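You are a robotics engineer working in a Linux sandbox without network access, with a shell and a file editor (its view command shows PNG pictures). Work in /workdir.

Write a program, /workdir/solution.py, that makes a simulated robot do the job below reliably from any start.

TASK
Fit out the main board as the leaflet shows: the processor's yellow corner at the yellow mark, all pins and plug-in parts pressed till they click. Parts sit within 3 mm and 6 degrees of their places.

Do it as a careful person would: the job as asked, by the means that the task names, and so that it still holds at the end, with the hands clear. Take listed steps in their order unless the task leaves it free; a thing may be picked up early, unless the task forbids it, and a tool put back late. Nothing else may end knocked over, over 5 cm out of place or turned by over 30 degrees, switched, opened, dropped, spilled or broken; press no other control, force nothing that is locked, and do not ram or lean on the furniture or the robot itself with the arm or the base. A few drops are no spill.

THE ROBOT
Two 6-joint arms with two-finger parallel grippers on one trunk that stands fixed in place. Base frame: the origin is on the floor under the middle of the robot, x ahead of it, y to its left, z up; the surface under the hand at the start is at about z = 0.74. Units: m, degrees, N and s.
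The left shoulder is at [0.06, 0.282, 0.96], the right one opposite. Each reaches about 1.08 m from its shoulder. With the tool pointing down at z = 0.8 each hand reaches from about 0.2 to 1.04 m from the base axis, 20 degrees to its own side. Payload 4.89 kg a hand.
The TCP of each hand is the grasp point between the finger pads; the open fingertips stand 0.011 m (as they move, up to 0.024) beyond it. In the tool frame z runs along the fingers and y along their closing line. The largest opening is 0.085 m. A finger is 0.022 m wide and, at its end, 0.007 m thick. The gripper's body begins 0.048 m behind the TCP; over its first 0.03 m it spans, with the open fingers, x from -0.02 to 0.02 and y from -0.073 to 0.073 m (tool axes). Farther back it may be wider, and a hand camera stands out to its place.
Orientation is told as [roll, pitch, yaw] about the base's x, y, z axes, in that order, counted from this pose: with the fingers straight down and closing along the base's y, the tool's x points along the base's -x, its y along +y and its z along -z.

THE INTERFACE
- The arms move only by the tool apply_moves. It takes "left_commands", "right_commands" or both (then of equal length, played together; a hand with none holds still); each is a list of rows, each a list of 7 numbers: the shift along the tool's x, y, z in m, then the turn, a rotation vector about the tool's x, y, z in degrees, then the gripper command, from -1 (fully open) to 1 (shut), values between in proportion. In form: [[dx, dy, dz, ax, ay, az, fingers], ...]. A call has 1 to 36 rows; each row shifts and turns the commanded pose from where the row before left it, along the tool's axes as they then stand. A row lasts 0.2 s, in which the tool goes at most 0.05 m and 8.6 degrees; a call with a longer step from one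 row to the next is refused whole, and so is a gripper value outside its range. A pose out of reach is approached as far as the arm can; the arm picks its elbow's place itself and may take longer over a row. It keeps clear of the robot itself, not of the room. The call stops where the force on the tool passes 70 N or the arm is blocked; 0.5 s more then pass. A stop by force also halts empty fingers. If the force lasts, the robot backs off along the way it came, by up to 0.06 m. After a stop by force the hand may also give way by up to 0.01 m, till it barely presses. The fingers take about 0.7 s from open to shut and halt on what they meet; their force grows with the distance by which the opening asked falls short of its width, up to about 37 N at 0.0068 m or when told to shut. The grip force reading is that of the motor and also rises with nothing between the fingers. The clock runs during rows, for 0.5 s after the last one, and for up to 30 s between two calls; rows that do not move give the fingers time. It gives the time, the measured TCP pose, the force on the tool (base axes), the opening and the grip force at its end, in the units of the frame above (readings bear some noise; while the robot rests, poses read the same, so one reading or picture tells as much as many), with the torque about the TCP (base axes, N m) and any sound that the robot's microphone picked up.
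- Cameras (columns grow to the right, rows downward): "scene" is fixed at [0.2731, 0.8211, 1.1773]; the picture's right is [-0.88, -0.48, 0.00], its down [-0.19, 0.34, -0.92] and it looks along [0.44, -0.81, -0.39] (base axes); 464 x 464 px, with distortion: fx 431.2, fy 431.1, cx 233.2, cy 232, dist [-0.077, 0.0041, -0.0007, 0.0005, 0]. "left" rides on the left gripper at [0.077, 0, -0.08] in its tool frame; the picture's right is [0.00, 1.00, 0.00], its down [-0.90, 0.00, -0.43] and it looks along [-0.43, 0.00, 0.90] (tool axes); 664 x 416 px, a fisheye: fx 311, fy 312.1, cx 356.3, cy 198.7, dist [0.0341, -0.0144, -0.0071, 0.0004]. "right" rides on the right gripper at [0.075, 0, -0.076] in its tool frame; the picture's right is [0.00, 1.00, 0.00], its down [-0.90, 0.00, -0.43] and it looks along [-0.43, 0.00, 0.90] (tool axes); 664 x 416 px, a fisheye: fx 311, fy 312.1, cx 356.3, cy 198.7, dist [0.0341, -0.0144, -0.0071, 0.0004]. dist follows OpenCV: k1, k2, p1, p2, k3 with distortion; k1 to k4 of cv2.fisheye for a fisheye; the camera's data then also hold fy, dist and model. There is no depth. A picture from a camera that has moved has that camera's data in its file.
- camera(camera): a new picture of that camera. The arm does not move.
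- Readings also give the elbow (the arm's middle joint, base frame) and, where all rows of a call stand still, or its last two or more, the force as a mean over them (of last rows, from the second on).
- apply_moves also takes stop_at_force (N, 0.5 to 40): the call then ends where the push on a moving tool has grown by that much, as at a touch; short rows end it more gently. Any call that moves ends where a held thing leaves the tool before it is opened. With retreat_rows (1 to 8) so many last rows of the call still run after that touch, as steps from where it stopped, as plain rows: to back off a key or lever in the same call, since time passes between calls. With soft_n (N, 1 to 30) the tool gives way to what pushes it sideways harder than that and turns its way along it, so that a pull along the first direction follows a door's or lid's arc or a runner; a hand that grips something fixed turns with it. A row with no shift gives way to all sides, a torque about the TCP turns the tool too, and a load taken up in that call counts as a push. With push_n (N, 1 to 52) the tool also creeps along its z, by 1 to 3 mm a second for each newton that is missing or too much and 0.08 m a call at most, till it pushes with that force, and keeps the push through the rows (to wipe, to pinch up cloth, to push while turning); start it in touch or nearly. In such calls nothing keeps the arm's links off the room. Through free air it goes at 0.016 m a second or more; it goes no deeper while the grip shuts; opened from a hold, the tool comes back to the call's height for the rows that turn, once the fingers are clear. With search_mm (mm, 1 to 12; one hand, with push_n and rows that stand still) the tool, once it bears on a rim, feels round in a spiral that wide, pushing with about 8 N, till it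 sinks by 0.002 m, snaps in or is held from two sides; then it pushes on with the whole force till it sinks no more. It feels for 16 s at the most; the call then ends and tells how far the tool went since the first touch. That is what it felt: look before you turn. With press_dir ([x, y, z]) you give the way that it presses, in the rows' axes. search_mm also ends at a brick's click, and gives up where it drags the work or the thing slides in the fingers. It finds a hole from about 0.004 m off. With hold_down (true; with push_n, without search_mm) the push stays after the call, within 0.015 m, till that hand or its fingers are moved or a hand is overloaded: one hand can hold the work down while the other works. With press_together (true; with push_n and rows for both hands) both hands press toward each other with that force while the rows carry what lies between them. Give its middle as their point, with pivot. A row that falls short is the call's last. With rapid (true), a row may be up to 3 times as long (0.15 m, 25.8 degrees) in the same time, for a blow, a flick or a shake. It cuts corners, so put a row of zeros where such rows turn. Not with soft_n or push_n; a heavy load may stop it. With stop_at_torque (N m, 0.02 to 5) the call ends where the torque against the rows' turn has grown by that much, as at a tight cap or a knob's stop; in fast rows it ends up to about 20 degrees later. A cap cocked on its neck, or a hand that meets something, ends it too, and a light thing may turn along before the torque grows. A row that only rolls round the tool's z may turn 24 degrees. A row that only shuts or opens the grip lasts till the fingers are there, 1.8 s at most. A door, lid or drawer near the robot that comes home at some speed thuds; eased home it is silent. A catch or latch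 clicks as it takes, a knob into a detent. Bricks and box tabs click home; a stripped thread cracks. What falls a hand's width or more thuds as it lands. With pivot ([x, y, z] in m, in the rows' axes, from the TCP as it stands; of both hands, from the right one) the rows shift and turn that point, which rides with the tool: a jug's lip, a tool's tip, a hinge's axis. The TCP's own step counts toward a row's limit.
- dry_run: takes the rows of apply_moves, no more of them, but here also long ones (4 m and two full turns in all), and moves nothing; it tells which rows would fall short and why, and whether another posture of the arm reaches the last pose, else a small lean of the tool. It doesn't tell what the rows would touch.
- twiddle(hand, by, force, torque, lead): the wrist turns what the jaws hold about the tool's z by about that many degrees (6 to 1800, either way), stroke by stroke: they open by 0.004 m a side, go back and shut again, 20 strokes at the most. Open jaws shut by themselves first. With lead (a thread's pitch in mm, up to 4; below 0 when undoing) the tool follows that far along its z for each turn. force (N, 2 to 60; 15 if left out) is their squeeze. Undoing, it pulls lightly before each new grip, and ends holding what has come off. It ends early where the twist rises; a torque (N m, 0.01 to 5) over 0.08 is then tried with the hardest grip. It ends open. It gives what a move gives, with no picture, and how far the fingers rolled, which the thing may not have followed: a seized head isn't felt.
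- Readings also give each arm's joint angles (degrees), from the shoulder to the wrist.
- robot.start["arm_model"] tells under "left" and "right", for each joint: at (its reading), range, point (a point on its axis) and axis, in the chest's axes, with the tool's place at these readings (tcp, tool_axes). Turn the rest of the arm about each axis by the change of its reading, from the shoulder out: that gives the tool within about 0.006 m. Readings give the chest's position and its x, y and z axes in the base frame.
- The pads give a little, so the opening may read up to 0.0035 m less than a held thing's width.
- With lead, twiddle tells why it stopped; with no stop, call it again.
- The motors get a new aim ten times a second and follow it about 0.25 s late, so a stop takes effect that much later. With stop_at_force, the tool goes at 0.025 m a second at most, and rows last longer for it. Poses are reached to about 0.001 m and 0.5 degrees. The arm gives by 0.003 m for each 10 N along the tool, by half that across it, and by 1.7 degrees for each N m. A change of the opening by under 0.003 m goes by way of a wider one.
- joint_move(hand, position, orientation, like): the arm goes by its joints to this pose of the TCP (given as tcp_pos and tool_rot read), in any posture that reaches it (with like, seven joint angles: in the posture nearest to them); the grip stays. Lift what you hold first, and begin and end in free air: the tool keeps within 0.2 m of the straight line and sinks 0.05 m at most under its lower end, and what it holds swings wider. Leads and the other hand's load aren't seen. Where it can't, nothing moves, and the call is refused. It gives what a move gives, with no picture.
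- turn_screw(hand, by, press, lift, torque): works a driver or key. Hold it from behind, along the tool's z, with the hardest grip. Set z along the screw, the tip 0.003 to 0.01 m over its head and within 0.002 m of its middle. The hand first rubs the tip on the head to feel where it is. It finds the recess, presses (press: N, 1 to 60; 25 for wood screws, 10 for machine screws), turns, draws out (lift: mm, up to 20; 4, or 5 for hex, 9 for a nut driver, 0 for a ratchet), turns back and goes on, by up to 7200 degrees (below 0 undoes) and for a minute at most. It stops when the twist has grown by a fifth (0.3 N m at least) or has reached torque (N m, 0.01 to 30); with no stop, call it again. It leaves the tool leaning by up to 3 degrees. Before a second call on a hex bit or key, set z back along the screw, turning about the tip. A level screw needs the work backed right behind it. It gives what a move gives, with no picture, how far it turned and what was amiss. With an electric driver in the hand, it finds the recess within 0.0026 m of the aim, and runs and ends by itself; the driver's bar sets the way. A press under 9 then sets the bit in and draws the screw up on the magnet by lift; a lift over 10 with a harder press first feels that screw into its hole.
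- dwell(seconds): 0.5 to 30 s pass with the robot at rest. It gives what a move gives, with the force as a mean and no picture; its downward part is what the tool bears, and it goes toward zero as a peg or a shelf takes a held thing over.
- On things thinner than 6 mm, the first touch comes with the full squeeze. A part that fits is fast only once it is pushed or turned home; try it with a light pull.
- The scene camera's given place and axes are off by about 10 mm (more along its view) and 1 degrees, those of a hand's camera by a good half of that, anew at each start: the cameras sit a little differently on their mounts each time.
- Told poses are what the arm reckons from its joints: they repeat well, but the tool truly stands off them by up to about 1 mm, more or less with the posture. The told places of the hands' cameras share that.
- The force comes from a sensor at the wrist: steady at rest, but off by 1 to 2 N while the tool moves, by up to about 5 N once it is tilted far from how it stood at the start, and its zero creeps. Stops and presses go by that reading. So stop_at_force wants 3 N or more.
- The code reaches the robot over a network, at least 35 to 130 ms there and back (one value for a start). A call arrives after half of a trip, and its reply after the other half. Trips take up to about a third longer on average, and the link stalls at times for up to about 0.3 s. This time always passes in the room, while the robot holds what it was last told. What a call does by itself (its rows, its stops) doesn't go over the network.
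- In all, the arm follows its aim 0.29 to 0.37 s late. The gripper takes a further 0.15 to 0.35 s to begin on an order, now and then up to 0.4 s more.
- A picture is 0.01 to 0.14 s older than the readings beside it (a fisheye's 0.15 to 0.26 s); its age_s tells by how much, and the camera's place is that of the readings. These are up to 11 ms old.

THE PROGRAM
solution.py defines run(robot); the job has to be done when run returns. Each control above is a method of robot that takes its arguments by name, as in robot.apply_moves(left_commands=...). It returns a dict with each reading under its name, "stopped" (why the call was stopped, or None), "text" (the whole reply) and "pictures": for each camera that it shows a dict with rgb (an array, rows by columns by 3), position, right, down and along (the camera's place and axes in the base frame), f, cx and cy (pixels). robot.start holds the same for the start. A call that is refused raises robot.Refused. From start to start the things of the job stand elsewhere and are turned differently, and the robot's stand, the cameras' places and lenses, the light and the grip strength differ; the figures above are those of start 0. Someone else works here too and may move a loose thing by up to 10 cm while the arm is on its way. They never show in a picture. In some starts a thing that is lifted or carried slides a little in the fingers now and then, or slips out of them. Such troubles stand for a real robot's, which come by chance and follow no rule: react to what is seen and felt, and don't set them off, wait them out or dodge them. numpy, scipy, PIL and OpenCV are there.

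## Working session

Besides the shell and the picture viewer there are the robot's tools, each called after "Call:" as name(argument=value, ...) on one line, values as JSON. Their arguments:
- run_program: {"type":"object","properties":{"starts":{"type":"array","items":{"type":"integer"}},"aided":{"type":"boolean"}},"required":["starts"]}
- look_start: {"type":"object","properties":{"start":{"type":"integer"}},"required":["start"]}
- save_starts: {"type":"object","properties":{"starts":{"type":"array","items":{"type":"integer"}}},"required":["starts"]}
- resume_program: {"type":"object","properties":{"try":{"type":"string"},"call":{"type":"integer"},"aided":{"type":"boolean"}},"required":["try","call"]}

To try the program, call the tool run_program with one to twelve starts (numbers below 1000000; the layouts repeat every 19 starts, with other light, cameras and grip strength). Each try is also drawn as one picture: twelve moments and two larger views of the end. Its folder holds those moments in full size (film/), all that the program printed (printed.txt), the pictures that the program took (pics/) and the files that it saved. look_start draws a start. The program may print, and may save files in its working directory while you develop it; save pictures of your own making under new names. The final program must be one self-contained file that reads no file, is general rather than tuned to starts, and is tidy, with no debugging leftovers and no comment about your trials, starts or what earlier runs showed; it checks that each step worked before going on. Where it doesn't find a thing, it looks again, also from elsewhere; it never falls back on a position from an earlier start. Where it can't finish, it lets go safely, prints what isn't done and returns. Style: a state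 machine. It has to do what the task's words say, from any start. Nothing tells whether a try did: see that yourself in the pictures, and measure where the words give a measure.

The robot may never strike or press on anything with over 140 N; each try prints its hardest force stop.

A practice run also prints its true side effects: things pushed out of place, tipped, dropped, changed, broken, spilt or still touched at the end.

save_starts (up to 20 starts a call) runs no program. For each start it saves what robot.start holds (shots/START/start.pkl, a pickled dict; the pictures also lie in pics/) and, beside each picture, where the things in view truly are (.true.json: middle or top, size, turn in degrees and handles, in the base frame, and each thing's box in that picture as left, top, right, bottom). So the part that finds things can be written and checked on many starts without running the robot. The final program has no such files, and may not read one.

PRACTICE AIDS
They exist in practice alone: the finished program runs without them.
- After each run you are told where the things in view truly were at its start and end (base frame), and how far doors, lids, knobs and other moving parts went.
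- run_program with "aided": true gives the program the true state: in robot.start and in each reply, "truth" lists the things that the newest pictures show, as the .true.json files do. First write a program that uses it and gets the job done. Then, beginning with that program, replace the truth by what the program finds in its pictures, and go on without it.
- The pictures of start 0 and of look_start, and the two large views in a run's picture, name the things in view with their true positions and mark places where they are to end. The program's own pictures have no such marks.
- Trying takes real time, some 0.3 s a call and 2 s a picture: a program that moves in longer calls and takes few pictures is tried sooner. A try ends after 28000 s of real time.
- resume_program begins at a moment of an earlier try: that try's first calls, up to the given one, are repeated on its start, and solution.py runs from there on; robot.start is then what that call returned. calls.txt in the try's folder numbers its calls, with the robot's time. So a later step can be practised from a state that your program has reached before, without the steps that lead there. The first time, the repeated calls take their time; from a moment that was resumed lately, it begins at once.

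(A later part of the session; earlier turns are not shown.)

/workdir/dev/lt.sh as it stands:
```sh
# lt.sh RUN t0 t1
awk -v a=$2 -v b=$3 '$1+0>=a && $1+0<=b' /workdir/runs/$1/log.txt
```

```bash
cd /workdir; cat src/h_job.py
```

```text
# ---------------------------------------------------------------- the job

State = enum.Enum("State", "CALIBRATE SURVEY CHOOSE SEARCH LOOK NUDGE APPROACH PICK CARRY HAND_OVER SET_DOWN ALIGN "
                           "SEAT RELEASE VERIFY PRESS REVIEW RECOVER GIVE_UP FINISH DONE")
MOST_SETBACKS, MOST_STATES = 14, 150
SET_DOWN_COST, NUDGE_COST = 22.0, 24.0
HOVER, TRAY_WEIGHT = 0.012, 2.5


class Task:
    """One step of the leaflet, and how far it has got."""

    def __init__(self, step):
        self.step, self.kind = step, PARTS[step[0]]
        self.part = self.hand = self.plan = self.grip = self.rested = self.seats = self.last_seen = None
        self.views, self.spoilt = [], []
        self.states = self.setbacks = self.rounds = self.presses = self.releases = self.nudges = 0
        self.refused = False


class Job:
    """The state machine: each state is the method of the same name, which gives the next state."""

    def __init__(self, robot):
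        self.rig = Rig(robot)
        self.bench = self.pilot = self.setback = None
        self.task = Task(STEPS[0])
        self.calibrated, self.surveys, self.reviews = False, 0, 0

    def run(self):
        state = State.CALIBRATE
        while state is not State.DONE:
            self.task.states += 1
            try:
                if self.task.states == MOST_STATES:
                    state = State.GIVE_UP
                state = getattr(self, state.name.lower())()
            except Setback as setback:
                self.setback, state = setback, State.RECOVER

    @property
    def undone(self):
        return [step for step in STEPS if not self.bench or step not in self.bench.fitted]

    @property
    def target(self):
        return self.bench.seat(self.task.step)

    # -------------------------------------------------------------- finding things

    def calibrate(self):
        """Finds the work area and the board, and learns how the cameras sit on the hands."""
        rig, overview = self.rig, []
        for hand in rig.hands:
            rig.move(hand, [aimed(hand, np.array([0.45, 0.27 * hand.side, 1.17]), 5)], rest=2)
            overview.append(rig.picture(hand))
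        self.bench = Bench(find_mat(overview))
        self.pilot = Pilot(rig, self.bench)
        views = self.pilot.survey(0.03 * bool(self.task.setbacks))
        own = {hand: [view for view in views if view.lens is hand.lens] for hand in rig.hands}
        for hand in rig.hands:
            if len(own[hand]) < 4:
                raise Setback("the work area is out of reach")
            hand.lens.learn_tint(own[hand])
            rough_mount(hand.lens, own[hand])
        self.bench.find_room(views)
        self.bench.find_board(views)
        for hand in rig.hands:
            board = fine_mount(hand.lens, own[hand] + self.pilot.board_views(hand), self.bench.board.pose)
            self.bench.board.put(levelled(board, BOARD_Z, board[:3, 3]))
        self.bench.find_room(views)
        self.bench.take_stock(views, [name for name, _ in self.undone])
        if None in self.bench.trays and self.task.setbacks < 2:
            raise Setback("a tray is not to be seen")
        self.calibrated = True
        return State.CHOOSE

    def survey(self):
        """Looks over the whole work area again."""
        task, wanted = self.task, [name for name, _ in self.undone]
        holding = any(hand.load for hand in self.rig.hands)
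        if holding:
            wanted.remove(task.kind.name)
        self.bench.take_stock(self.pilot.survey(0.05), wanted)
        task.seats = None
        if not holding and not self.bench.loose(task.kind):
            task.setbacks += 3
            raise Setback(f"the {task.kind.name} is not to be seen")
        return State.CARRY if holding else State.CHOOSE

    def choose(self):
        """Takes up the next step of the leaflet with the part that is easiest to get."""
        if not self.undone:
            return State.REVIEW
        if self.task.step != self.undone[0]:
            self.task, self.rig.clicked = Task(self.undone[0]), False
        task, parts = self.task, self.bench.loose(self.task.kind)
        if not parts:
            return State.SURVEY
        if len(parts) > 1:
            parts.sort(key=lambda part: min(grips["cost"].min() for grips in self.picks(part, self.rig.hands).values()))
        return self.take_up(parts[0])

    def take_up(self, part):
        """The state in which to go on with a part; one that has fallen into its seat is checked there."""
        task = self.task
        task.part = part
        beside, height, _ = misplacement(task.kind, part.pose, self.target)
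        if beside > 3 * MM or height > task.kind.entry + 2 * MM:
            return State.LOOK
        task.hand = self.nearest_hand(part.middle)
        self.pilot.look(task.hand, part.middle, 0.15, 65, part=part)
        return State.VERIFY

    def search(self):
        """Looks from several sides round the place where the part was last seen."""
        task, views = self.task, []
        if task.part in self.bench.parts:
            self.bench.parts.remove(task.part)
        centre = np.r_[task.last_seen[:2], TABLE_Z + 0.015]
        for distance, elevation in ((0.24, 85), (0.2, 60), (0.2, 55), (0.17, 70)):
            views.append(self.pilot.look(self.nearest_hand(centre), centre, distance, elevation, views[-2:]))
            task.part = self.bench.seek(task.kind, views, centre, self.target) if len(views) % 2 == 0 else None
            if task.part:
                return self.take_up(task.part)
        return State.SURVEY

    def nearest_hand(self, point):
        return self.rig.hands[int(point[1] < 0.03)]

    # -------------------------------------------------------------- taking a part

    def picks(self, part, hands):
        """The rated grips of each hand; those that have failed, or that need a wide turn, cost more."""
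        relief = self.bench.relief(part)
        picks = {hand: pickings(hand, part.kind, part.pose, relief) for hand in hands}
        for hand, grips in picks.items():
            tools = part.pose @ grips["tool"]
            grips["cost"] += angle_between(tools, hand.pose) / 120
            for failed in self.task.spoilt:
                grips["cost"] += 5 * ((distance_between(tools, failed) < 6 * MM) & (angle_between(tools, failed) < 25))
        return picks

    def seats(self):
        task = self.task
        if task.seats is None:
            relief = self.bench.relief(task.part)
            task.seats = {hand: seatings(hand, task.kind, grips_of(task.kind), self.target, relief) for hand in self.rig.hands}
        return task.seats

    def make_plan(self, hands):
        """The best way to take the part; if no grip leads on to its seat, it is taken to be put down elsewhere."""
        task = self.task
        picks = self.picks(task.part, hands)
        plans = [best_plan(self.rig.hands, task.kind, picks, self.seats(), self.bench.relief(task.part))]
        for hand, grips in picks.items():
            grip = grips.ravel()[grips["cost"].argmin()]
            plans.append(Plan(hand, grip, grip["cost"] + SET_DOWN_COST))
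        plan = min(filter(None, plans), key=lambda plan: plan.cost)
        return plan if np.isfinite(plan.cost) else None

    def look(self):
        """Takes a close look at the part from the side, with the hand that is to take it."""
        task, part = self.task, self.task.part
        task.plan, task.rounds, task.last_seen = self.make_plan(self.rig.hands), 0, part.middle
        hand, distance = task.plan.hand if task.plan else self.nearest_hand(part.middle), 0.125 + part.shape.radius / 2
        if task.plan:
            unlike = [View(None, hand.lens, backed(part.pose @ task.plan.grip["tool"], 0.04), 0)]
        else:
            unlike = [self.pilot.look(hand, part.middle, distance, 70, part=part)]
        task.views = unlike * (not task.plan) + [self.pilot.look(hand, part.middle, distance, 42, unlike, part)]
        if task.plan:
            return State.APPROACH
        if not self.bench.sight(part, task.views):
            return State.SEARCH
        task.plan = self.make_plan(self.rig.hands)
        if task.plan is None:
            return State.NUDGE
        return State.APPROACH if task.plan.hand is hand else State.LOOK

    def nudge(self):
        """Moves a part that cannot be taken where it lies to a freer spot, from behind or by a fingertip on top."""
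        task, rig, part = self.task, self.rig, self.task.part
        hand = self.nearest_hand(part.middle)
        stroke = None if part.base else nudging(hand, task.kind, part.pose, self.bench.relief(part))
        task.nudges += 1
        task.spoilt.clear()
        if stroke is None or task.nudges % 4 == 0:
            raise Setback(f"there is no room to take the {task.kind.name}")
        tool, way = stroke
        self.pilot.spread(hand, 0)
        self.pilot.travel(hand, lifted(tool, 0.02))
        hand.exit = hand.pose
        rig.feel(hand, [tool], 3, step=0.003)
        start = hand.pose
        if hand_room(tool[None], 0, Relief([(part.shape, part.pose)]), 0)[0] < 0:
            rig.push(hand, -Z, 4, 1, way=[pose(way) @ start], soft_n=6)
        else:
            rig.feel(hand, [pose(way) @ lifted(start, 0.5 * MM)], 5)
        part.put(pose((hand.pose - start)[:3, 3] * (1, 1, 0)) @ part.pose)
        hand.exit, task.last_seen = lifted(hand.pose, 0.02), part.middle
        rig.withdraw(hand)
        return State.LOOK

    def approach(self):
        """Goes in front of the part, measures it from there, and plans the grip anew."""
        task, part, hand, grip = self.task, self.task.part, self.task.plan.hand, self.task.plan.grip
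        self.pilot.spread(hand, grip["width"] + 2 * grip["gap"])
        goal = part.pose @ grip["tool"]
        self.pilot.travel(hand, backed(goal, grip["depth"] + 0.025))
        task.views = task.views[:1] + task.views[1:][-1:] + [self.rig.picture(hand)]
        if not self.bench.sight(part, task.views):
            return State.SEARCH
        task.plan, task.rounds = self.make_plan([hand]), task.rounds + 1
        if task.plan is None or task.plan.grip["cost"] > NUDGE_COST + 6 * task.nudges - 3 * len(task.spoilt) and not part.base:
            return State.NUDGE
        new = part.pose @ task.plan.grip["tool"]
        settled_on = distance_between(new, goal) < 0.012 and angle_between(new, goal) < 17
        return State.PICK if settled_on or task.rounds > 2 else State.APPROACH

    def pick(self):
        task, rig, part, hand, grip = self.task, self.rig, self.task.part, self.task.plan.hand, self.task.plan.grip
        tool, opening = part.pose @ grip["tool"], grip["width"] + 2 * grip["gap"]
        goal, before = lifted(tool, grip["shortfall"]), backed(tool, grip["depth"] + 0.02)
        self.pilot.spread(hand, opening)
        if distance_between(hand.pose, before) > 0.025 or angle_between(hand.pose, before) > 20:
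            self.pilot.travel(hand, before)
        rig.ease(hand, before)
        task.spoilt.append(tool)
        hand.exit, holder, unloaded = before, part.base, hand.weight
        if rig.feel(hand, [goal], 5) > min(2.5 * MM + grip["depth"] / 10, 4 * MM):
            raise Setback(f"the fingers met something on their way to the {task.kind.name}")
        if grip["cover"] - grip["shortfall"] < 3.5 * MM:
            growth = finger_reach(grip["width"]) - finger_reach(hand.opening)
            rig.feel(hand, [backed(goal, -growth - 2 * MM)], 4, step=1.5 * MM)
            rig.play(hand, [backed(hand.pose, growth + 0.2 * MM)])
        self.grasp(hand, grip, tool)
        task.rested, gripped = tool @ inverse(grip["tool"]), hand.pose
        hand.exit = lifted(gripped, 0.016)
        rig.play(hand, [hand.exit], rest=3, step=0.004)
        hand.exit = None
        if holder and hand.weight - unloaded > TRAY_WEIGHT:
            rig.feel(hand, [gripped], 5, step=0.003)
            self.let_go(hand, grip["gap"])
            self.bench.set_loose(part, task.rested)
            raise Setback(f"the {task.kind.name} jammed in its holder")
        task.spoilt.pop()
        return State.CARRY

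    def grasp(self, hand, grip, tool):
        """Shuts the fingers on the part, for which the hand should stand at tool, and checks their opening."""
        task, opening, other = self.task, hand.asked, self.rig.other(hand)
        passed, other.load = other.load, None
        self.rig.open_to(hand, 0)
        if not max(grip["width"] - 3.5 * MM, EMPTY) < hand.opening < grip["width"] + 2.2 * MM:
            other.load = passed
            self.rig.open_to(hand, opening)
            self.bench.doubted[task.kind].append(task.part.middle)
            raise Setback(f"the fingers did not close on the {task.kind.name} as planned")
        hand.load = task.part
        miss = (inverse(hand.pose) @ tool)[:3, 3] * (1, 0, 1)
        task.part.put(hand.pose @ pose(miss) @ inverse(grip["tool"]), hand)
        task.hand, task.grip, task.rounds = hand, grip.copy(), 0

    # -------------------------------------------------------------- bringing it to its seat

    def carry(self):
        """Decides from the grip as it is whether the part goes to its seat, to the other hand, or down again."""
        task, hand, relief = self.task, self.task.hand, self.bench.relief()
        task.grip["tool"], task.grip["cost"] = inverse(task.part.local), 0
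        direct, other = seatings(hand, task.kind, np.array([task.grip]), self.target, relief)[0], self.rig.other(hand)
        if direct["cost"] > self.seats()[other]["cost"].min() + HAND_OVER_COST:
            task.plan = hand_over_plan(hand, other, task.kind, np.array([task.grip]), self.seats()[other], relief)
            if task.plan and task.plan.cost < direct["cost"]:
                return State.HAND_OVER
        if direct["cost"] > SET_DOWN_COST + 8:
            return State.SET_DOWN
        task.grip, task.part.local = direct, inverse(direct["tool"])
        return State.ALIGN

    def hand_over(self):
        task, rig, part, giver, taken = self.task, self.rig, self.task.part, self.task.hand, self.task.plan.taken
        taker, expected = rig.other(giver), task.plan.meeting @ taken["tool"]
        self.pilot.spread(taker, taken["width"] + 2 * PASSING_GAP)
        self.pilot.travel(giver, task.plan.meeting @ inverse(part.local))
        self.pilot.travel(taker, backed(expected, 0.1), beside=True)
        taker.exit = taker.pose
        rig.move(taker, [backed(expected, taken["depth"] + 0.03)], rest=2, step=0.02)
        across, own = rig.picture(taker), rig.picture(giver)
        fingers = Fit(hand_shape(giver.opening), giver.pose, [across], (1.2, 1.2, 1.2, 0.2, 0.2, 0.2), centre=part.middle)
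        offset = fingers.pose @ inverse(giver.pose) if fingers.score > FAINT else np.eye(4)
        across.tool = inverse(offset) @ across.tool
        seen = self.bench.measure_load(giver, [own, across])
        task.grip["tool"], tool = inverse(part.local), offset @ part.pose @ taken["tool"]
        if not seen or distance_between(tool, expected) > 0.012 or angle_between(tool, expected) > 15 \
                or hand_over_room(task.grip, taken) < 1.2 * MM:
            raise Setback(f"the {task.kind.name} has moved in the fingers")
        rig.move(taker, [backed(tool, taken["depth"] + 0.012)], step=0.01)
        taker.exit = backed(tool, 0.09)
        if rig.feel(taker, [tool], 4) > 3 * MM:
            raise Setback("the hands met")
        gap = task.grip["width"] + 2 * PASSING_GAP
        self.grasp(taker, taken, tool)
        taker.exit, giver.exit = None, backed(giver.pose, 0.09)
        rig.open_to(giver, gap)
        rig.withdraw(giver)
        return State.CARRY

    def set_down(self):
        """Puts the part down on a free spot, so that it can be taken another way."""
        task, hand = self.task, self.task.hand
        task.grip["tool"] = inverse(task.part.local)
        T, grip = putting_down(hand, task.kind, task.grip, task.rested, self.bench.relief())
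        self.pilot.travel(hand, lifted(grip["tool"], 0.025))
        self.rig.feel(hand, [lifted(grip["tool"], -0.004)], 3.5, step=0.003)
        self.let_go(hand, grip["gap"])
        self.bench.set_loose(task.part, T)
        return State.LOOK

    def let_go(self, hand, gap):
        part, hand.load = hand.load, None
        part.put(part.pose)
        hand.exit = backed(hand.pose, self.task.grip["depth"] + 0.022)
        self.rig.open_to(hand, hand.opening + 2 * gap)
        self.rig.withdraw(hand)

    def both_views(self, hand, point, afresh):
        """Views of a point on the board by the hand that works there and, from the side, by the other hand."""
        own, other = self.rig.picture(hand), self.rig.other(hand)
        if afresh or not other.lens.shows(View(None, other.lens, other.pose, 0).pixels(point), 60):
            side = self.pilot.look(other, point, 0.15, 33, [own], self.task.part, beside=True)
        else:
            side = self.rig.picture(other)
        return self.bench.anchor([own, side], point)

    def align(self):
        """Holds the part over its seat and measures how it stands to the board."""
        task, hand, part = self.task, self.task.hand, self.task.part

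        def hover():
            return lifted(self.target, task.kind.entry + HOVER) @ inverse(part.local)

        if not task.rounds or distance_between(hand.pose, hover()) > 0.012 or angle_between(hand.pose, hover()) > 8:
            self.pilot.travel(hand, lifted(hover(), 0.006))
        self.rig.ease(hand, hover())
        views = self.both_views(hand, lifted(self.target, task.kind.entry + HOVER / 2)[:3, 3], afresh=task.rounds % 2 == 0)
        seen = self.bench.measure_load(hand, views, task.refused)
        task.rounds, task.refused = task.rounds + 1, False
        if not seen:
            if task.rounds < 3:
                return State.ALIGN
            if not task.kind.shiny:
                raise Setback(f"the {task.kind.name} is not to be made out in the fingers")
        beside, _, tilt = misplacement(task.kind, part.pose, self.target)
        if distance_between(hand.pose, hover()) > 0.006 or tilt > 5:
            return State.CARRY
        return State.SEAT if beside < 2.5 * MM and tilt < 2.5 or task.rounds > 2 else State.ALIGN

    def seat(self):
        """Lowers the part into its seat by feel and pushes till it clicks."""
        task, rig, hand, kind = self.task, self.rig, self.task.hand, self.task.kind
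        tool = self.target @ inverse(task.part.local)

        def outside():
            return not rig.clicked and task.part.pose[2, 3] - self.target[2, 3] > kind.inside

        rig.ease(hand, lifted(tool, kind.entry + 4 * MM))
        rig.clicked, hand.exit = False, lifted(tool, kind.entry + HOVER)
        rig.feel(hand, [lifted(tool, -MM)], 4, step=1.5 * MM)
        if not kind.push:
            rig.push(hand, -Z, 4, 3, soft_n=1)
        elif not rig.clicked:
            rig.push(hand, -Z, 13, 7, soft_n=2)
            if outside():
                rig.push(hand, -Z, 13, 3, search_mm=3)
        if outside():
            task.refused = True
            raise Setback(f"the {kind.name} did not go in")
        if kind.push and not rig.clicked:
            rig.push(hand, -Z, 22, 6, soft_n=4)
        return State.RELEASE

    def release(self):
        self.let_go(self.task.hand, self.task.grip["gap"])
        self.task.presses, self.task.releases = 0, self.task.releases + 1
        return State.VERIFY

    def verify(self):
        """Measures how the part sits: it is done, needs pressing, or has to be taken again."""
        task, kind, part = self.task, self.task.kind, self.task.part
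        views = self.both_views(task.hand, lifted(self.target, kind.entry)[:3, 3], afresh=False)
        fit = self.bench.measure_fitted(part, self.target, views)
        beside, height, tilt = misplacement(kind, fit.pose, self.target)
        askew = tilt > 5.5 and fit.score > 0.45 and task.releases < 3
        if kind.push:
            done = (height < 2.5 * MM or task.presses > 0) if self.rig.clicked \
                else task.presses > 1 and height < MM and fit.score > FAIR
        else:
            done = beside < (0.7 + 0.3 * task.releases + 0.7 * (kind.name == "processor")) * MM and height < 1.6 * MM
        if fit.score > (0.12 if self.rig.clicked else 0.22) and done and not askew:
            part.put(self.target if kind.push else fit.pose, self.bench.board)
            self.bench.fitted[task.step] = part
            return State.CHOOSE
        task.last_seen = part.middle
        if fit.score < 0.22:
            self.bench.doubted[kind].append(part.middle)
            return State.SEARCH
        part.put(fit.pose)
        return State.PRESS if kind.push and beside < 3 * MM and not askew and tilt < 9 and task.presses < 3 else State.LOOK

    def press(self):
        """Presses the part home with the fingertips."""
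        task, rig, relief = self.task, self.rig, self.bench.relief(self.task.part)
        task.presses += 1
        upright = lifted(self.target, task.part.pose[2, 3] - self.target[2, 3])
        options = [(hand, grip) for hand in rig.hands for grip in seatings(hand, task.kind, pressing(task.kind), upright, relief)]
        hand, grip = min(options, key=lambda option: option[1]["cost"] + 3 * (option[0] is not task.hand)
                         + angle_between(upright @ option[1]["tool"], option[0].pose) / 60)
        if not np.isfinite(grip["cost"]):
            raise Setback(f"there is no room to press the {task.kind.name}")
        task.hand, tool = hand, upright @ grip["tool"]
        self.pilot.spread(hand, grip["width"])
        self.pilot.travel(hand, lifted(tool, 0.012))
        hand.exit = lifted(tool, 0.03)
        rig.feel(hand, [lifted(tool, -0.008)], 4, step=0.003)
        rig.push(hand, -Z, task.kind.push + 7 * task.presses, 8)
        rig.withdraw(hand)
        return State.VERIFY

    # -------------------------------------------------------------- ending, well or not

    def review(self):
        """Looks over the board from four sides; a part that is no longer home is taken up again."""
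        middle, views = self.bench.board.pose[:3, 3] + 0.015 * Z, []
        self.task, self.reviews = Task((STEPS[-1][0], None)), self.reviews + 1
        if self.reviews > 3:
            return State.FINISH
        for hand in self.rig.hands:
            for _ in range(2):
                views.append(self.pilot.look(hand, middle, 0.21, 50, views))
        views = self.bench.anchor(views, middle)
        for step, part in self.bench.fitted.items():
            fit = self.bench.measure_fitted(part, self.bench.seat(step), views)
            beside, height, _ = misplacement(part.kind, fit.pose, self.bench.seat(step))
            if part.kind.push and fit.seen > 25 and (fit.score < 0.12 or max(beside, height) > 2.5 * MM):
                del self.bench.fitted[step]
                self.task, self.rig.clicked = Task(step), False
                self.task.part, self.task.hand, self.task.last_seen = part, self.nearest_hand(part.middle), part.middle
                part.put(fit.pose)
                return State.PRESS if fit.score > 0.22 else State.SEARCH
        return State.FINISH

    def recover(self):
        """Draws the hands back after a setback and finds the state from which to try again."""
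        task, setback = self.task, self.setback
        task.setbacks += 1
        print(f"{task.kind.name}: {setback}")
        if task.setbacks > MOST_SETBACKS + 6:
            return self.report()
        for hand in self.rig.hands:
            if hand.load and hand.opening < EMPTY:
                task.last_seen = hand.load.middle
                self.bench.doubted[task.kind] += [apply(T, task.kind.shape.middle) for _, T in self.bench.holders(task.kind)]
                self.bench.parts.remove(hand.load)
                hand.load = None
        for hand in sorted(self.rig.hands, key=lambda hand: bool(hand.load)):
            self.rig.withdraw(hand)
        if task.setbacks > MOST_SETBACKS:
            return State.GIVE_UP
        if not self.calibrated:
            return State.CALIBRATE
        if not self.undone:
            return State.FINISH
        for hand in self.rig.hands:
            if task.setbacks > 1 and not hand.load:
                self.pilot.send_home(hand)
        if isinstance(setback, Displaced):
            return State.SURVEY
        if any(hand.load for hand in self.rig.hands):
            return State.SET_DOWN if task.setbacks % 4 == 0 else State.CARRY
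        if isinstance(setback, Slipped):
            return State.SEARCH
        return State.SURVEY if task.setbacks % 4 == 3 else State.CHOOSE

    def give_up(self):
        self.task.setbacks = max(self.task.setbacks, MOST_SETBACKS)
        if any(hand.load for hand in self.rig.hands):
            self.set_down()
        return State.FINISH

    def finish(self):
        for hand in self.rig.hands if self.pilot else []:
            self.pilot.travel(hand, hand.home)
        return self.report()

    def report(self):
        print("Not done: " + ", ".join(name for name, _ in self.undone) if self.undone else "The board is fitted out.")
        return State.DONE


def run(robot):
    Job(robot).run()
```

```bash
cd /workdir; grep -o "^.*passed its limit at [0-9]* N" runs/01[4-9]_*/log.txt runs/02*/log.txt | cut -c1-200; sed -n 143,152p runs/023_start59/calls.txt | cut -c1-300; sh dev/lt.sh 023_start58 375 620 | cut -c1-330 | head -70
```

```text
runs/023_start59/log.txt:  337.3 #148      r 3 {} moved (1.1 0.7 4.0)  F (-0.3 0.4 1.3) op 0.0/0.0 stopped in row 1 (right hand): the force on the tool passed its limit at 70 N
143 329.5 s apply_moves
144 331.2 s apply_moves
145 333.6 s apply_moves
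146 334.9 s apply_moves
147 336.1 s apply_moves
148 337.3 s apply_moves
149 339.1 s apply_moves
150 340.9 s apply_moves
151 345.8 s apply_moves
152 346.0 s camera
  375.2 #175      l 6 {'push_n': 22, 'soft_n': 4} moved (0.2 0.0 -3.9) at (-0.1 -0.3 -0.0)(-0.1 -0.5 -0.2) F (-3.1 2.9 22.4) op 12.6/0.0  ['heard: snap']
  375.2 #175   RELEASE  
  377.3 #176      l 3 {} moved (0.0 0.1 0.1)  F (-0.9 0.7 0.1) op 25.5/25.6  
  379.4 #177   VERIFY  
  379.4 #179    anchor (0.0 -0.2 0.0)(0.0 0.0 -0.0) ['(0.0 0.0 0.0)(0.0 -0.1 0.0)', '(1.5 -1.3 0.5)(0.1 -0.1 -0.0)'] elev [60, 27] dist [154, 199]
  379.4 #179    fitted push pin beside 0.8 height 0.5 tilt 0.8 (-0.8 -0.2 0.5)(0.8 0.3 -0.0) ev17 score 0.42/81 truth(-0.2 0.0 1.2) tilt 1/1
  379.4 #179 == CHOOSE  [('push pin', (-2.5, 57.5, 0.7))] cpu 101 mem 423
  379.4 #179   LOOK  
  379.4 #179    plan right 35.1 [w9 tip(0,3,22) v2.9 t43 g1.6 s0.2 c26.2] HO [w13 tip(-0,-9,29) v7.0 t0 g6.5 s0.0 c2.8]
  383.9 #181   APPROACH  
  386.0 #182      r 3 {} moved (-0.1 0.1 -0.3)  F (0.6 -0.3 0.5) op 11.8/12.0  
  393.4 #184    sight True  (0.4 -0.9 0.2)(-1.7 2.2 1.1) ev18 score 0.38/112 truth(0.2 -0.6 -0.1) tilt 89/90
  393.4 #184    plan right 42.7 [w42 tip(9,-6,21) v6.2 t1 g1.6 s0.0 c20.7]
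  393.4 #184   APPROACH  
  397.4 #185      r 3 {} moved (0.1 -0.1 0.0)  F (0.3 -1.5 0.8) op 44.8/45.2  
  406.7 #188    sight True  (0.0 0.0 0.0)(-0.1 0.1 0.1) ev19 score 0.42/187 truth(0.2 -0.7 -0.1) tilt 89/90
  406.7 #188    plan right 41.9 [w42 tip(9,-6,21) v6.2 t1 g1.6 s0.0 c19.9]
  406.7 #188   PICK  
  413.3 #190      r 8 {'stop_at_force': 5} moved (-0.5 -1.1 -33.0)  F (1.5 0.2 0.3) op 44.8/45.2  
  415.0 #191      r 3 {} moved (0.1 -0.5 0.1)  F (-0.2 -1.2 2.9) op 42.2/0.0  
  417.2 #192      lift push pin 0.0
  417.2 #192   CARRY  
  417.2 #192   SET_DOWN  
  427.8 #195      r 11 {'stop_at_force': 3.5} moved (-0.6 -0.2 -24.2) at (-180.8 -183.6 -14.2)(27.6 -86.3 30.8) F (0.9 0.0 0.6) op 42.2/0.0 stopped in row 11 (right hand): TOUCH; the commanded pose now lies on the row's line, as far along as  
  429.4 #196      r 3 {} moved (-0.1 0.0 0.1)  F (0.5 -0.2 0.2) op 55.9/55.2  
  431.5 #197   LOOK  
  431.5 #197    plan left 15.6 [w13 tip(0,0,25) v5.4 t44 g6.5 s0.0 c10.5]
  442.8 #200   APPROACH  
  444.3 #201      r 3 {} moved (0.6 -0.7 0.1)  F (-0.4 0.5 -0.2) op 55.5/55.2  
  448.4 #202      SHORT (-0.6 0.4 24.9)(-0.1 0.2 0.3) joints (63.5 48.1 78.5 116.1 133.1 105.1) least leeway 33 clock: 448.4 left_tcp_pos: [0.3994, -0.1899, 0.8183] left_tool_rot: [0.1, -44.1, 37.4] left_contact_force: [-0.6, 1.8, -0.3] left_moment: [-0.17, -0.11, -0.11] left_opening: 0.0255 left_grip_force: 0.
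  448.4 #202   RECOVER the left hand fell short: it came too near the robot or the end of its reach 
  448.4 #202 == CHOOSE  [('push pin', (-2.5, 57.5, 0.7))] cpu 110 mem 427
  448.4 #202   LOOK  
  448.4 #202    plan left 15.1 [w13 tip(0,0,25) v5.4 t44 g6.5 s0.0 c10.0]
  453.3 #204   APPROACH  
  457.7 #206      SHORT (0.3 0.4 22.6)(-0.1 0.1 -0.1) joints (63.4 48.2 78.8 117.0 133.2 104.5) least leeway 23 clock: 457.7 left_tcp_pos: [0.4003, -0.1899, 0.816] left_tool_rot: [0.0, -44.1, 37.1] left_contact_force: [-0.4, 1.7, -0.6] left_moment: [-0.13, -0.11, -0.1] left_opening: 0.0255 left_grip_force: 0.0 
  457.7 #206   RECOVER the left hand fell short: it came too near the robot or the end of its reach 
  464.2 #208 == CHOOSE  [('push pin', (-2.5, 57.5, 0.7))] cpu 112 mem 447
  464.2 #208   LOOK  
  464.2 #208    plan left 15.6 [w13 tip(0,0,25) v5.4 t44 g6.5 s0.0 c10.5]
  470.9 #210   APPROACH  
  476.1 #212      SHORT (-0.1 -0.9 24.4)(-0.3 0.3 0.1) joints (63.5 48.2 78.4 116.5 132.9 104.8) least leeway 33 clock: 476.1 left_tcp_pos: [0.3999, -0.1912, 0.8178] left_tool_rot: [-0.1, -43.9, 37.4] left_contact_force: [-0.4, 1.3, -0.8] left_moment: [-0.08, -0.11, -0.06] left_opening: 0.0255 left_grip_force: 0
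  476.1 #212   RECOVER the left hand fell short: it came too near the robot or the end of its reach 
  482.8 #214   SURVEY  
  485.0 #215      l 3 {} moved (0.0 0.0 0.0)  F (-0.9 0.6 -0.3) op 85.1/85.0  
  505.2 #232      r 3 {} moved (-0.1 0.0 0.0)  F (0.4 0.1 -0.2) op 85.1/85.0  
  523.9 #248    stock 16 views; missing [] mounts ['(-0.9 4.0 10.7)(0.2 0.1 0.4)', '(2.7 -2.2 -1.5)(-0.2 0.5 -0.6)']
  523.9 #248 == CHOOSE  [('push pin', (-2.5, 57.5, 0.7))] cpu 137 mem 448
  523.9 #248   LOOK  
  523.9 #248    plan right 18.9 [w4 tip(0,-4,0) v4.3 t10 g6.5 s0.7 c11.3] HO [w13 tip(-0,0,26) v8.8 t0 g6.5 s0.0 c1.6]
  547.3 #250   APPROACH  
  549.6 #251      r 3 {} moved (-0.1 -0.1 0.0)  F (-0.8 -0.5 -0.4) op 17.0/17.2  
  553.7 #253    sight True  (-0.9 -0.3 0.6)(-4.3 -1.1 -0.5) ev21 score 0.43/157 truth(0.0 -0.9 -0.8) tilt 89/90
  553.7 #253    plan right 15.9 [w4 tip(0,-4,0) v4.3 t6 g6.5 s0.0 c8.3] HO [w13 tip(-0,0,26) v8.8 t0 g6.5 s0.0 c1.6]
  553.7 #253   PICK  
  559.2 #255      r 7 {'stop_at_force': 5} moved (-2.2 3.0 -28.3)  F (-0.2 0.0 0.4) op 17.0/17.2  
  560.9 #256      r 3 {} moved (0.0 0.0 0.0)  F (-0.2 0.2 -0.1) op 4.4/0.0  
  563.1 #257      lift push pin 0.7
  563.1 #257   CARRY  
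  563.1 #257   HAND_OVER  w13 tip(-0,0,26) v8.8 t0 g6.5 s0.0 c1.6
  565.8 #258      l 3 {} moved (0.0 0.0 0.0)  F (-1.5 0.7 0.1) op 22.6/22.6  
  576.0 #263    load True (-0.2 0.6 0.1)(-0.5 -0.2 0.2) ev22 score 0.47/107 truth(1.6 1.0 0.4) tilt 47/48
  580.1 #265      l 7 {'stop_at_force': 4} moved (0.1 -20.3 -19.1)  F (-1.2 -1.3 0.0) op 22.6/22.6  
  581.8 #266      l 3 {} moved (0.2 0.1 0.1)  F (-0.7 -1.3 -0.3) op 12.9/0.0  
  584.7 #267      r 3 {} moved (0.1 -0.1 -0.1)  F (0.8 0.4 0.2) op 13.7/14.2  
  588.1 #268   CARRY  
  588.1 #268   ALIGN  w13 tip(-0,0,26) v8.8 t0 g6.5 s0.0 c1.6
  603.0 #274    anchor (0.6 0.3 0.0)(0.0 0.0 0.0) ['(0.0 0.0 0.0)(0.0 -0.1 0.0)', '(1.1 -1.0 1.2)(-0.0 0.1 -0.0)'] elev [59, 29] dist [146, 194]
  603.0 #274    load True (0.2 0.3 0.3)(0.5 -0.7 0.0) ev23 score 0.49/60 truth(0.1 0.2 0.3) tilt 1/1
  603.0 #274   SEAT  
```

```bash
cd /workdir; cat src/e_arms.py
```

```text
# ---------------------------------------------------------------- the arms

WIDEST, EMPTY = 0.085, 0.3 * MM
SHOULDER, TRUNK_RADIUS = np.array([0.06, -0.42, 0.96]), 0.15
UPPER_ARM, FOREARM, WRIST_OFFSET, WRIST_LINK, TOOL_LENGTH = 0.425, 0.392, 0.134, 0.1, 0.242
JOINT_RANGES = np.array([(-60, 100), (-40, 85), (12, 158), (-60, 267), (14, 166), (-172, 172)])
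ROW_SHIFT, ROW_TURN, MOST_ROWS = 0.045, 8.3, 36


class Setback(Exception):
    """A step did not go as planned."""


class Slipped(Setback):
    """A part has left the fingers."""


class Displaced(Setback):
    """The board is no longer where it was."""


def hand_points(millimetres):
    """Points that fence in a gripper with this opening: close-set ones on the fingers, and wide-set ones behind."""
    opening = millimetres * MM
    solids, border = hand_shape(opening).solids, finger_reach(opening) - 30 * MM
    clouds = []
    for step, chosen in ((3 * MM, solids[:3] + solids[8:11]), (9 * MM, solids)):
        points = [np.vstack([s.corners(), s.edges(step)[:, 0], s.skin(1.3 * step)[0]]) for s in chosen]
        clouds.append(np.vstack([p[np.argsort(-np.abs(p).sum(1))] for p in points]))
    fingers, body = clouds[0][clouds[0][:, 2] > border], clouds[1][(clouds[1][:, 2] <= border) & (clouds[1][:, 2] > -0.17)]
    return thinned(fingers, 3 * MM).astype(np.float32), thinned(body, 10 * MM).astype(np.float32)


class Hand:
    """One arm with its gripper and its camera, as last read.

    asked is the opening that it was told, load the thing that it holds, weight the downward force on it,
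    and exit the pose to which it has to draw back before it goes elsewhere.
    """

    def __init__(self, name, start):
        self.name = name
        self.side = 1 if name == "left" else -1
        self.mirror = np.array([1, -self.side, 1])
        self.home = pose((0.42, 0.5 * self.side, 1.0)) @ DOWN
        self.read(start)
        self.lens = Lens(start["pictures"][name], self.pose)
        self.asked, self.load, self.exit = WIDEST, None, None

    def read(self, reply):
        tilt = Rotation.from_euler("xyz", reply[self.name + "_tool_rot"], degrees=True).as_matrix()
        self.pose = pose(reply[self.name + "_tcp_pos"], tilt @ DOWN[:3, :3])
        self.opening = round(float(np.clip(reply[self.name + "_opening"], 0, WIDEST)), 4)
        self.weight = -reply[self.name + "_contact_force"][2]

    def joints(self, tools):
        """The joint angles for tool poses; NaN where they are out of reach."""
        tool_x, tool_z, place = [tools[..., :3, column] * self.mirror for column in (0, 2, 3)]
        wrist = place - TOOL_LENGTH * tool_z - SHOULDER
        with np.errstate(invalid="ignore"):
            swing = np.arctan2(wrist[..., 1], wrist[..., 0]) \
                - np.arcsin(WRIST_OFFSET / np.hypot(wrist[..., 0], wrist[..., 1]))
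            ahead = np.stack([np.cos(swing), np.sin(swing), 0 * swing], -1)
            across = np.cross(Z, ahead)
            strut = unit(np.cross(tool_z, across))
            heel = wrist - WRIST_LINK * strut
            far, high = dot(heel, ahead), heel[..., 2]
            bend = np.arccos((far ** 2 + high ** 2 - UPPER_ARM ** 2 - FOREARM ** 2) / (2 * UPPER_ARM * FOREARM))
            lean = np.arctan2(far, high) - np.arctan2(FOREARM * np.sin(bend), UPPER_ARM + FOREARM * np.cos(bend))
            return np.degrees(np.stack([
                swing, lean, bend, lean + bend + np.arctan2(strut[..., 2], dot(strut, ahead)),
                np.arccos(dot(tool_z, across)), np.arctan2(dot(np.cross(-strut, tool_x), tool_z), dot(-strut, tool_x))], -1))

    def posture(self, joints):
        """For joint angles: the tool's pose, and the centres and radii of balls that fill the arm."""
        swing, lean, bend, nod, flex, roll = np.moveaxis(np.radians(joints)[..., None], -2, 0)
        ahead = np.cos(swing) * X + np.sin(swing) * Y
        across = np.cross(Z, ahead)
        elbow = SHOULDER + UPPER_ARM * (np.sin(lean) * ahead + np.cos(lean) * Z)
        heel = elbow + FOREARM * (np.sin(lean + bend) * ahead + np.cos(lean + bend) * Z) + WRIST_OFFSET * across
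        strut = np.cos(nod - lean - bend) * ahead + np.sin(nod - lean - bend) * Z
        tool_z = np.cos(flex) * across + np.sin(flex) * np.cross(across, strut)
        tool_x = -np.cos(roll) * strut - np.sin(roll) * np.cross(tool_z, strut)
        wrist = heel + WRIST_LINK * strut
        place = wrist + TOOL_LENGTH * tool_z
        limbs = [(SHOULDER + WRIST_OFFSET * across, elbow + WRIST_OFFSET * across, 0.065, 6),
                 (elbow, heel - WRIST_OFFSET * across, 0.055, 8),
                 (heel - 0.15 * across, heel, 0.054, 4), (heel - 0.02 * strut, wrist, 0.054, 3),
                 (wrist - 0.02 * tool_z, place - 0.125 * tool_z, 0.048, 4)]
        centres = [(a + (b - a) * share) * self.mirror for a, b, _, count in limbs for share in np.linspace(0, 1, count)]
        tool_x, tool_z, place = tool_x * self.mirror, tool_z * self.mirror, place * self.mirror
        return frame(place, tool_z, np.cross(tool_z, tool_x)), np.stack(centres, -2), \
            np.concatenate([[radius] * count for _, _, radius, count in limbs])

    def arm(self, tools):
        return self.posture(self.joints(tools))[1:]

    def balls(self, tools):
        """The centres and radii of balls that fill the arm, the gripper and its load."""
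        half, tip = max(self.opening, self.asked) / MM / 2, finger_reach(self.opening) / MM
        own = [(0, 0, -80, 48), (79, 0, -93, 26), (55, 0, -115, 22), (-43, 0, -102, 29)] \
            + [(0, side * (half + out), tip - back, radius) for side in (-1, 1) for out, back, radius in ((14, 48, 27), (5, 14, 18))]
        own = np.array(own) * MM
        if self.load:
            centres, radii = self.load.shape.balls
            own = np.vstack([own, np.column_stack([apply(self.load.local, centres), radii])])
        centres, radii = self.arm(tools)
        return np.concatenate([centres, carried(tools, own[:, :3])], -2), np.r_[radii, own[:, 3]]

    def outline(self):
        """Points that roughly fence in the gripper and its load, in the tool frame."""
        points = [p for opening in (self.opening, self.asked) for p in hand_points(round(opening / MM))]
        if self.load:
            points.append(apply(self.load.local, self.load.shape.cloud))
        points = np.vstack(points)
        return thinned(points[np.argsort(-points[:, 2])], 14 * MM)

    def leeway(self, tools):
        """How many degrees the joint nearest to its limit has left; below zero the pose is out of reach."""
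        joints = self.joints(tools)
        left = np.minimum(joints - JOINT_RANGES[:, 0], JOINT_RANGES[:, 1] - joints).min(-1)
        ends = carried(tools, np.array([(0, 0, -TOOL_LENGTH), (0, 0, 0), (0.06, 0, -0.09)]))
        return np.where(np.hypot(ends[..., 0], ends[..., 1]).min(-1) > TRUNK_RADIUS + 0.06, np.nan_to_num(left, nan=-99), -99)


def gap_between(one, other):
    """The least distance between two sets of balls."""
    (A, a), (B, b) = one, other
    squares = dot(A, A)[..., None] + dot(B, B)[..., None, :] - 2 * A @ B.swapaxes(-1, -2)
    return np.nan_to_num(np.min(np.sqrt(np.abs(squares)) - a[:, None] - b, (-1, -2)), nan=-1)


def divided(poses, step):
    """The same way with poses put in between, so that no step is too long."""
    way = [poses[0]]
    for A, B in zip(poses, poses[1:]):
        count = max(1, int(np.ceil(max(distance_between(A, B) / step, angle_between(A, B) / ROW_TURN))))
        way += [blend(A, B, (k + 1) / count) for k in range(count)]
    return way


class Rig:
    """The robot's controls, in terms of poses in the base frame."""

    def __init__(self, robot):
        self.robot = robot
        self.hands = [Hand(name, robot.start) for name in ("left", "right")]
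        self.clicked = False

    def other(self, hand):
        return self.hands[hand is self.hands[0]]

    def play(self, hand, way, rest=1, step=ROW_SHIFT, **options):
        """Moves a hand through a list of poses and rests for some rows; gives why it stopped, if it did."""
        way = divided([hand.pose, *way], step)
        steps = [inverse(A) @ B for A, B in zip(way, way[1:])] + [np.eye(4)] * rest
        fingers = float(np.clip(1 - 2 * hand.asked / WIDEST, -1, 1))
        rows = [[*map(float, T[:3, 3]), *map(float, np.degrees(rotation_vector(T))), fingers] for T in steps]
        opening, stopped = hand.opening, None
        for first in range(0, len(rows), MOST_ROWS):
            stopped = self.send(hand, rows[first:first + MOST_ROWS], **options)
            if stopped:
                break
        if hand.load and hand.opening < opening - 0.5 * MM:
            self.send(hand, [[0.0] * 6 + [fingers]] * 4)
        for one in self.hands:
            if one.load and one.opening < EMPTY:
                raise Slipped(f"the {one.load.kind.name} slipped out of the fingers")
        return stopped

    def send(self, hand, rows, **options):
        try:
            reply = self.robot.apply_moves(**{hand.name + "_commands": rows}, **options)
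        except self.robot.Refused as refusal:
            raise Setback(f"a move was refused: {refusal}") from None
        for one in self.hands:
            one.read(reply)
        for sound in re.findall(r"\b(snap|click|pop)", " ".join(re.findall(r"heard:.*", reply["text"]))):
            self.clicked = sound != "pop"
        return reply["stopped"]

    def move(self, hand, way, rest=1, step=ROW_SHIFT, within=0.012):
        """A move through free air, which has to arrive."""
        stopped = self.play(hand, way, rest, step)
        if stopped or distance_between(hand.pose, way[-1]) > within or angle_between(hand.pose, way[-1]) > within / 0.003:
            raise Setback(f"the {hand.name} hand fell short: {stopped or 'it came too near the robot or the end of its reach'}")

    def feel(self, hand, way, force, step=0.005):
        """A move that ends at a touch; gives by how much it fell short."""
        self.play(hand, way, step=step, stop_at_force=force)
        return distance_between(hand.pose, way[-1])

    def push(self, hand, direction, force, rows, way=(), **options):
        """Keeps up a push while the hand goes its way, if any, and then rests for some rows."""
        along = [float(share) for share in direction @ hand.pose[:3, :3]]
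        self.play(hand, way, rows, 0.004, push_n=force, press_dir=along, **options)

    def ease(self, hand, goal):
        """A short move that always takes up the play in the joints from the same side."""
        before = hand.posture(hand.joints(lifted(goal, 5 * MM)) + (0.15, 0, 0, 0, 0.3, 0.3))[0]
        self.move(hand, [before, before, goal], rest=2, step=0.008)

    def withdraw(self, hand):
        if hand.exit is not None:
            goal, hand.exit = hand.exit, None
            self.play(hand, [goal], rest=2, step=0.008)

    def open_to(self, hand, opening):
        hand.asked = min(opening, WIDEST)
        self.play(hand, [], rest=3)

    def picture(self, hand):
        other = self.other(hand)
        rgb = self.robot.camera(camera=hand.name)["pictures"][hand.name]["rgb"]
        loads = [(one.load.shape, one.load.pose) for one in self.hands if one.load]
        return View(rgb, hand.lens, hand.pose, hand.opening, [(hand_shape(other.opening), other.pose), *loads])
```

```bash
cd /workdir; sh dev/lt.sh 023_start65 80 265 | cut -c1-230 | head -70
```

```text
   81.8 #53    stock 16 views; missing [] mounts ['(-0.1 3.6 -9.2)(0.1 -0.0 -0.5)', '(1.7 3.2 -0.9)(0.5 -0.4 0.1)']
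   81.8 #53 == CHOOSE  [('processor', (35, 20, 5))] cpu 62 mem 398
   81.8 #53   LOOK  
   81.8 #53    plan right 14.4 [w37 tip(0,-0,-3) v3.9 t2 g6.5 s0.0 c4.0]
  115.4 #55   APPROACH  
  117.2 #56      r 3 {} moved (0.0 -0.1 0.0)  F (-1.9 -1.4 -0.3) op 50.5/50.5  
  120.6 #58    sight True held (-0.4 0.4 0.7)(0.1 -2.1 0.2) ev1 score 0.56/317 truth(0.4 -0.8 -0.1) tilt 0/0
  120.6 #58    plan right 14.2 [w37 tip(0,-0,-3) v3.9 t0 g6.5 s0.0 c3.8]
  120.6 #58   PICK  
  125.3 #60      r 7 {'stop_at_force': 5} moved (0.0 0.1 -28.1)  F (0.1 -0.2 -0.4) op 50.5/50.5  
  127.0 #61      r 3 {} moved (0.0 0.0 0.1)  F (-0.2 0.1 0.5) op 37.5/0.0  
  129.3 #62      lift processor 1.1
  129.3 #62   CARRY  
  129.3 #62   ALIGN  w37 tip(0,-0,-3) v3.9 t0 g6.5 s5.4 c6.7
  139.8 #67    anchor (0.2 -0.1 0.0)(0.0 0.0 0.1) ['(-0.0 0.0 0.7)(-0.0 -0.1 -0.0)', '(-0.2 0.7 0.4)(0.0 -0.1 0.0)'] elev [53, 52] dist [132, 190]
  139.8 #67    load True (0.4 0.1 0.3)(0.5 -0.2 -0.4) ev2 score 0.56/158 truth(-0.1 -0.9 -0.3) tilt 1/0
  139.8 #67   SEAT  
  143.9 #69      r 7 {'stop_at_force': 4} moved (-0.7 -0.1 -3.5) at (-0.3 -0.2 3.3)(-0.1 -0.0 0.2) F (0.1 -0.4 1.6) op 37.5/0.0 stopped in row 6 (right hand): TOUCH; the commanded pose now lies on the row's line, as far along as t
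  145.2 #70      r 3 {'push_n': 4, 'soft_n': 1} moved (0.0 0.0 -0.1) at (-0.3 -0.1 3.2)(0.1 -0.1 0.2) F (-1.0 -0.8 4.8) op 37.5/0.0  
  145.2 #70   RELEASE  
  147.3 #71      r 3 {} moved (0.0 0.0 0.1)  F (0.2 0.3 0.6) op 50.0/50.5  
  149.3 #72   VERIFY  
  149.3 #74    anchor (0.0 0.2 0.0)(0.0 0.0 -0.0) ['(0.0 0.0 0.7)(-0.1 -0.2 -0.0)', '(-0.0 1.1 0.4)(0.1 -0.1 0.0)'] elev [58, 53] dist [151, 195]
  149.3 #74    fitted processor beside 1.7 height 3.1 tilt 4.7 (0.0 -1.4 1.4)(-4.7 -0.7 0.6) ev3 score 0.57/213 truth(-0.0 -0.9 0.6) tilt 5/5
  149.3 #74   LOOK  
  149.3 #74    plan left 31.6 [w37 tip(0,0,-1) v2.1 t5 g2.5 s0.9 c23.1]
  159.3 #77   APPROACH  
  161.4 #78      l 3 {} moved (0.0 0.0 0.1)  F (0.0 -0.9 -0.1) op 42.5/42.5  
  164.8 #80    sight True  (0.3 -0.9 0.3)(-0.2 0.6 -0.4) ev4 score 0.60/295 truth(-0.4 -0.0 0.3) tilt 5/5
  164.8 #80    plan left 32.6 [w37 tip(-7,0,-0) v2.3 t10 g4.0 s0.7 c19.4]
  164.8 #80   APPROACH  
  167.4 #81      l 3 {} moved (0.0 0.1 0.0)  F (-0.5 -0.5 -0.5) op 45.2/45.5  
  173.2 #83    sight True  (-0.2 0.0 -0.0)(0.5 0.0 0.1) ev5 score 0.59/460 truth(-0.2 -0.0 0.3) tilt 4/5
  173.2 #83    plan left 31.3 [w37 tip(-7,0,-0) v2.3 t11 g4.0 s0.7 c18.1]
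  173.2 #83   PICK  
  178.9 #85      l 7 {'stop_at_force': 5} moved (0.4 7.0 -29.1)  F (-0.2 -0.1 0.8) op 45.2/45.5  
  180.2 #86      l 3 {'stop_at_force': 4} moved (-1.0 0.2 -3.4)  F (0.0 -0.3 0.2) op 45.2/45.5  
  183.2 #88      l 3 {} moved (0.5 -0.2 0.2)  F (-0.6 -0.3 0.1) op 44.0/0.0  
  185.2 #89      l 3 {} moved (-0.1 0.0 0.0)  F (-0.4 -0.5 0.7) op 46.0/45.5  
  185.2 #89   RECOVER the fingers did not close on the processor as planned 
  187.1 #90 == CHOOSE  [('processor', (35, 20, 5))] cpu 70 mem 398
  196.4 #93   VERIFY  
  196.4 #95    anchor (-0.4 1.1 0.0)(0.0 0.0 0.1) ['(0.0 0.0 0.5)(-0.0 -0.1 -0.0)', '(0.1 1.1 -0.1)(0.0 -0.1 0.0)'] elev [64, 27] dist [149, 697]
  196.4 #95    fitted processor beside 1.6 height 2.4 tilt 4.9 (0.4 -1.1 0.7)(-4.9 -0.4 1.1) ev6 score 0.66/182 truth(-0.6 -1.6 1.3) tilt 5/5
  196.4 #95   LOOK  
  196.4 #95    plan right 36.8 [w37 tip(-4,0,-0) v2.3 t10 g2.5 s0.9 c22.0]
  200.1 #97   APPROACH  
  201.7 #98      r 3 {} moved (0.0 0.0 0.0)  F (-1.7 -0.6 -0.5) op 42.0/42.5  
  205.1 #100    sight True  (-1.0 -0.6 0.7)(-0.5 0.5 -0.6) ev7 score 0.53/280 truth(0.4 -1.0 0.6) tilt 5/5
  205.1 #100    plan right 32.8 [w37 tip(-4,0,-0) v2.3 t10 g2.5 s0.5 c18.1]
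  205.1 #100   PICK  
  210.2 #102      r 7 {'stop_at_force': 5} moved (-1.0 4.8 -28.5)  F (-0.8 0.5 -0.2) op 42.0/42.5  
  211.6 #103      r 3 {'stop_at_force': 4} moved (0.5 0.0 -0.7)  F (-0.5 0.0 0.2) op 42.5/42.5 stopped in row 3 (right hand): TOUCH; the commanded pose now lies on the row's line, as far along as t 
  212.7 #104      r 2 {} moved (0.3 0.0 0.8)  F (-0.3 0.2 -0.4) op 42.0/42.5  
  215.1 #105      r 3 {} moved (0.1 0.0 0.4)  F (0.2 0.1 0.1) op 37.5/0.0  
  217.4 #106      lift processor 1.7
  217.4 #106   CARRY  
  217.4 #106   ALIGN  w37 tip(-4,-0,1) v2.3 t15 g6.5 s2.4 c14.5
  224.8 #111    anchor (-0.2 0.5 0.0)(0.0 0.0 0.1) ['(0.0 0.0 0.4)(0.1 -0.1 0.0)', '(-1.1 2.4 -0.1)(0.1 0.0 0.2)'] elev [40, 45] dist [130, 199]
  224.8 #111    load True (0.1 0.5 -0.1)(0.0 -1.0 0.4) ev8 score 0.55/229 truth(0.0 -1.0 0.1) tilt 1/1
  224.8 #111   SEAT  
  229.0 #113      r 7 {'stop_at_force': 4} moved (0.1 0.6 -5.2) at (0.5 0.1 2.1)(-0.1 0.0 -0.1) F (-0.8 1.4 0.2) op 37.5/0.0 stopped in row 6 (right hand): TOUCH; the commanded pose now lies on the row's line, as far along as t 
  230.3 #114      r 3 {'push_n': 4, 'soft_n': 1} moved (0.0 0.0 -0.2) at (0.7 0.1 1.9)(-0.2 -0.3 -0.2) F (-1.0 -1.4 3.4) op 37.5/0.0  
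  230.3 #114   RELEASE  
  232.6 #115      r 3 {} moved (-0.1 0.1 0.0)  F (-0.6 0.5 -0.7) op 50.5/50.5  
  234.5 #116   VERIFY  
  234.5 #118    anchor (-0.1 0.0 0.0)(0.0 0.0 -0.0) ['(-0.0 0.0 0.3)(0.1 -0.1 0.0)', '(-1.1 2.4 -0.1)(0.1 0.0 0.2)'] elev [45, 46] dist [151, 203]
  234.5 #118    fitted processor beside 0.3 height 2.7 tilt 4.1 (-0.2 0.0 1.0)(-4.0 -1.1 -0.0) ev9 score 0.56/251 truth(0.8 -1.2 -1.0) tilt 4/0
  234.5 #118   LOOK  
  234.5 #118    plan right 35.7 [w37 tip(-4,0,-0) v2.3 t11 g4.0 s1.0 c21.0]
```

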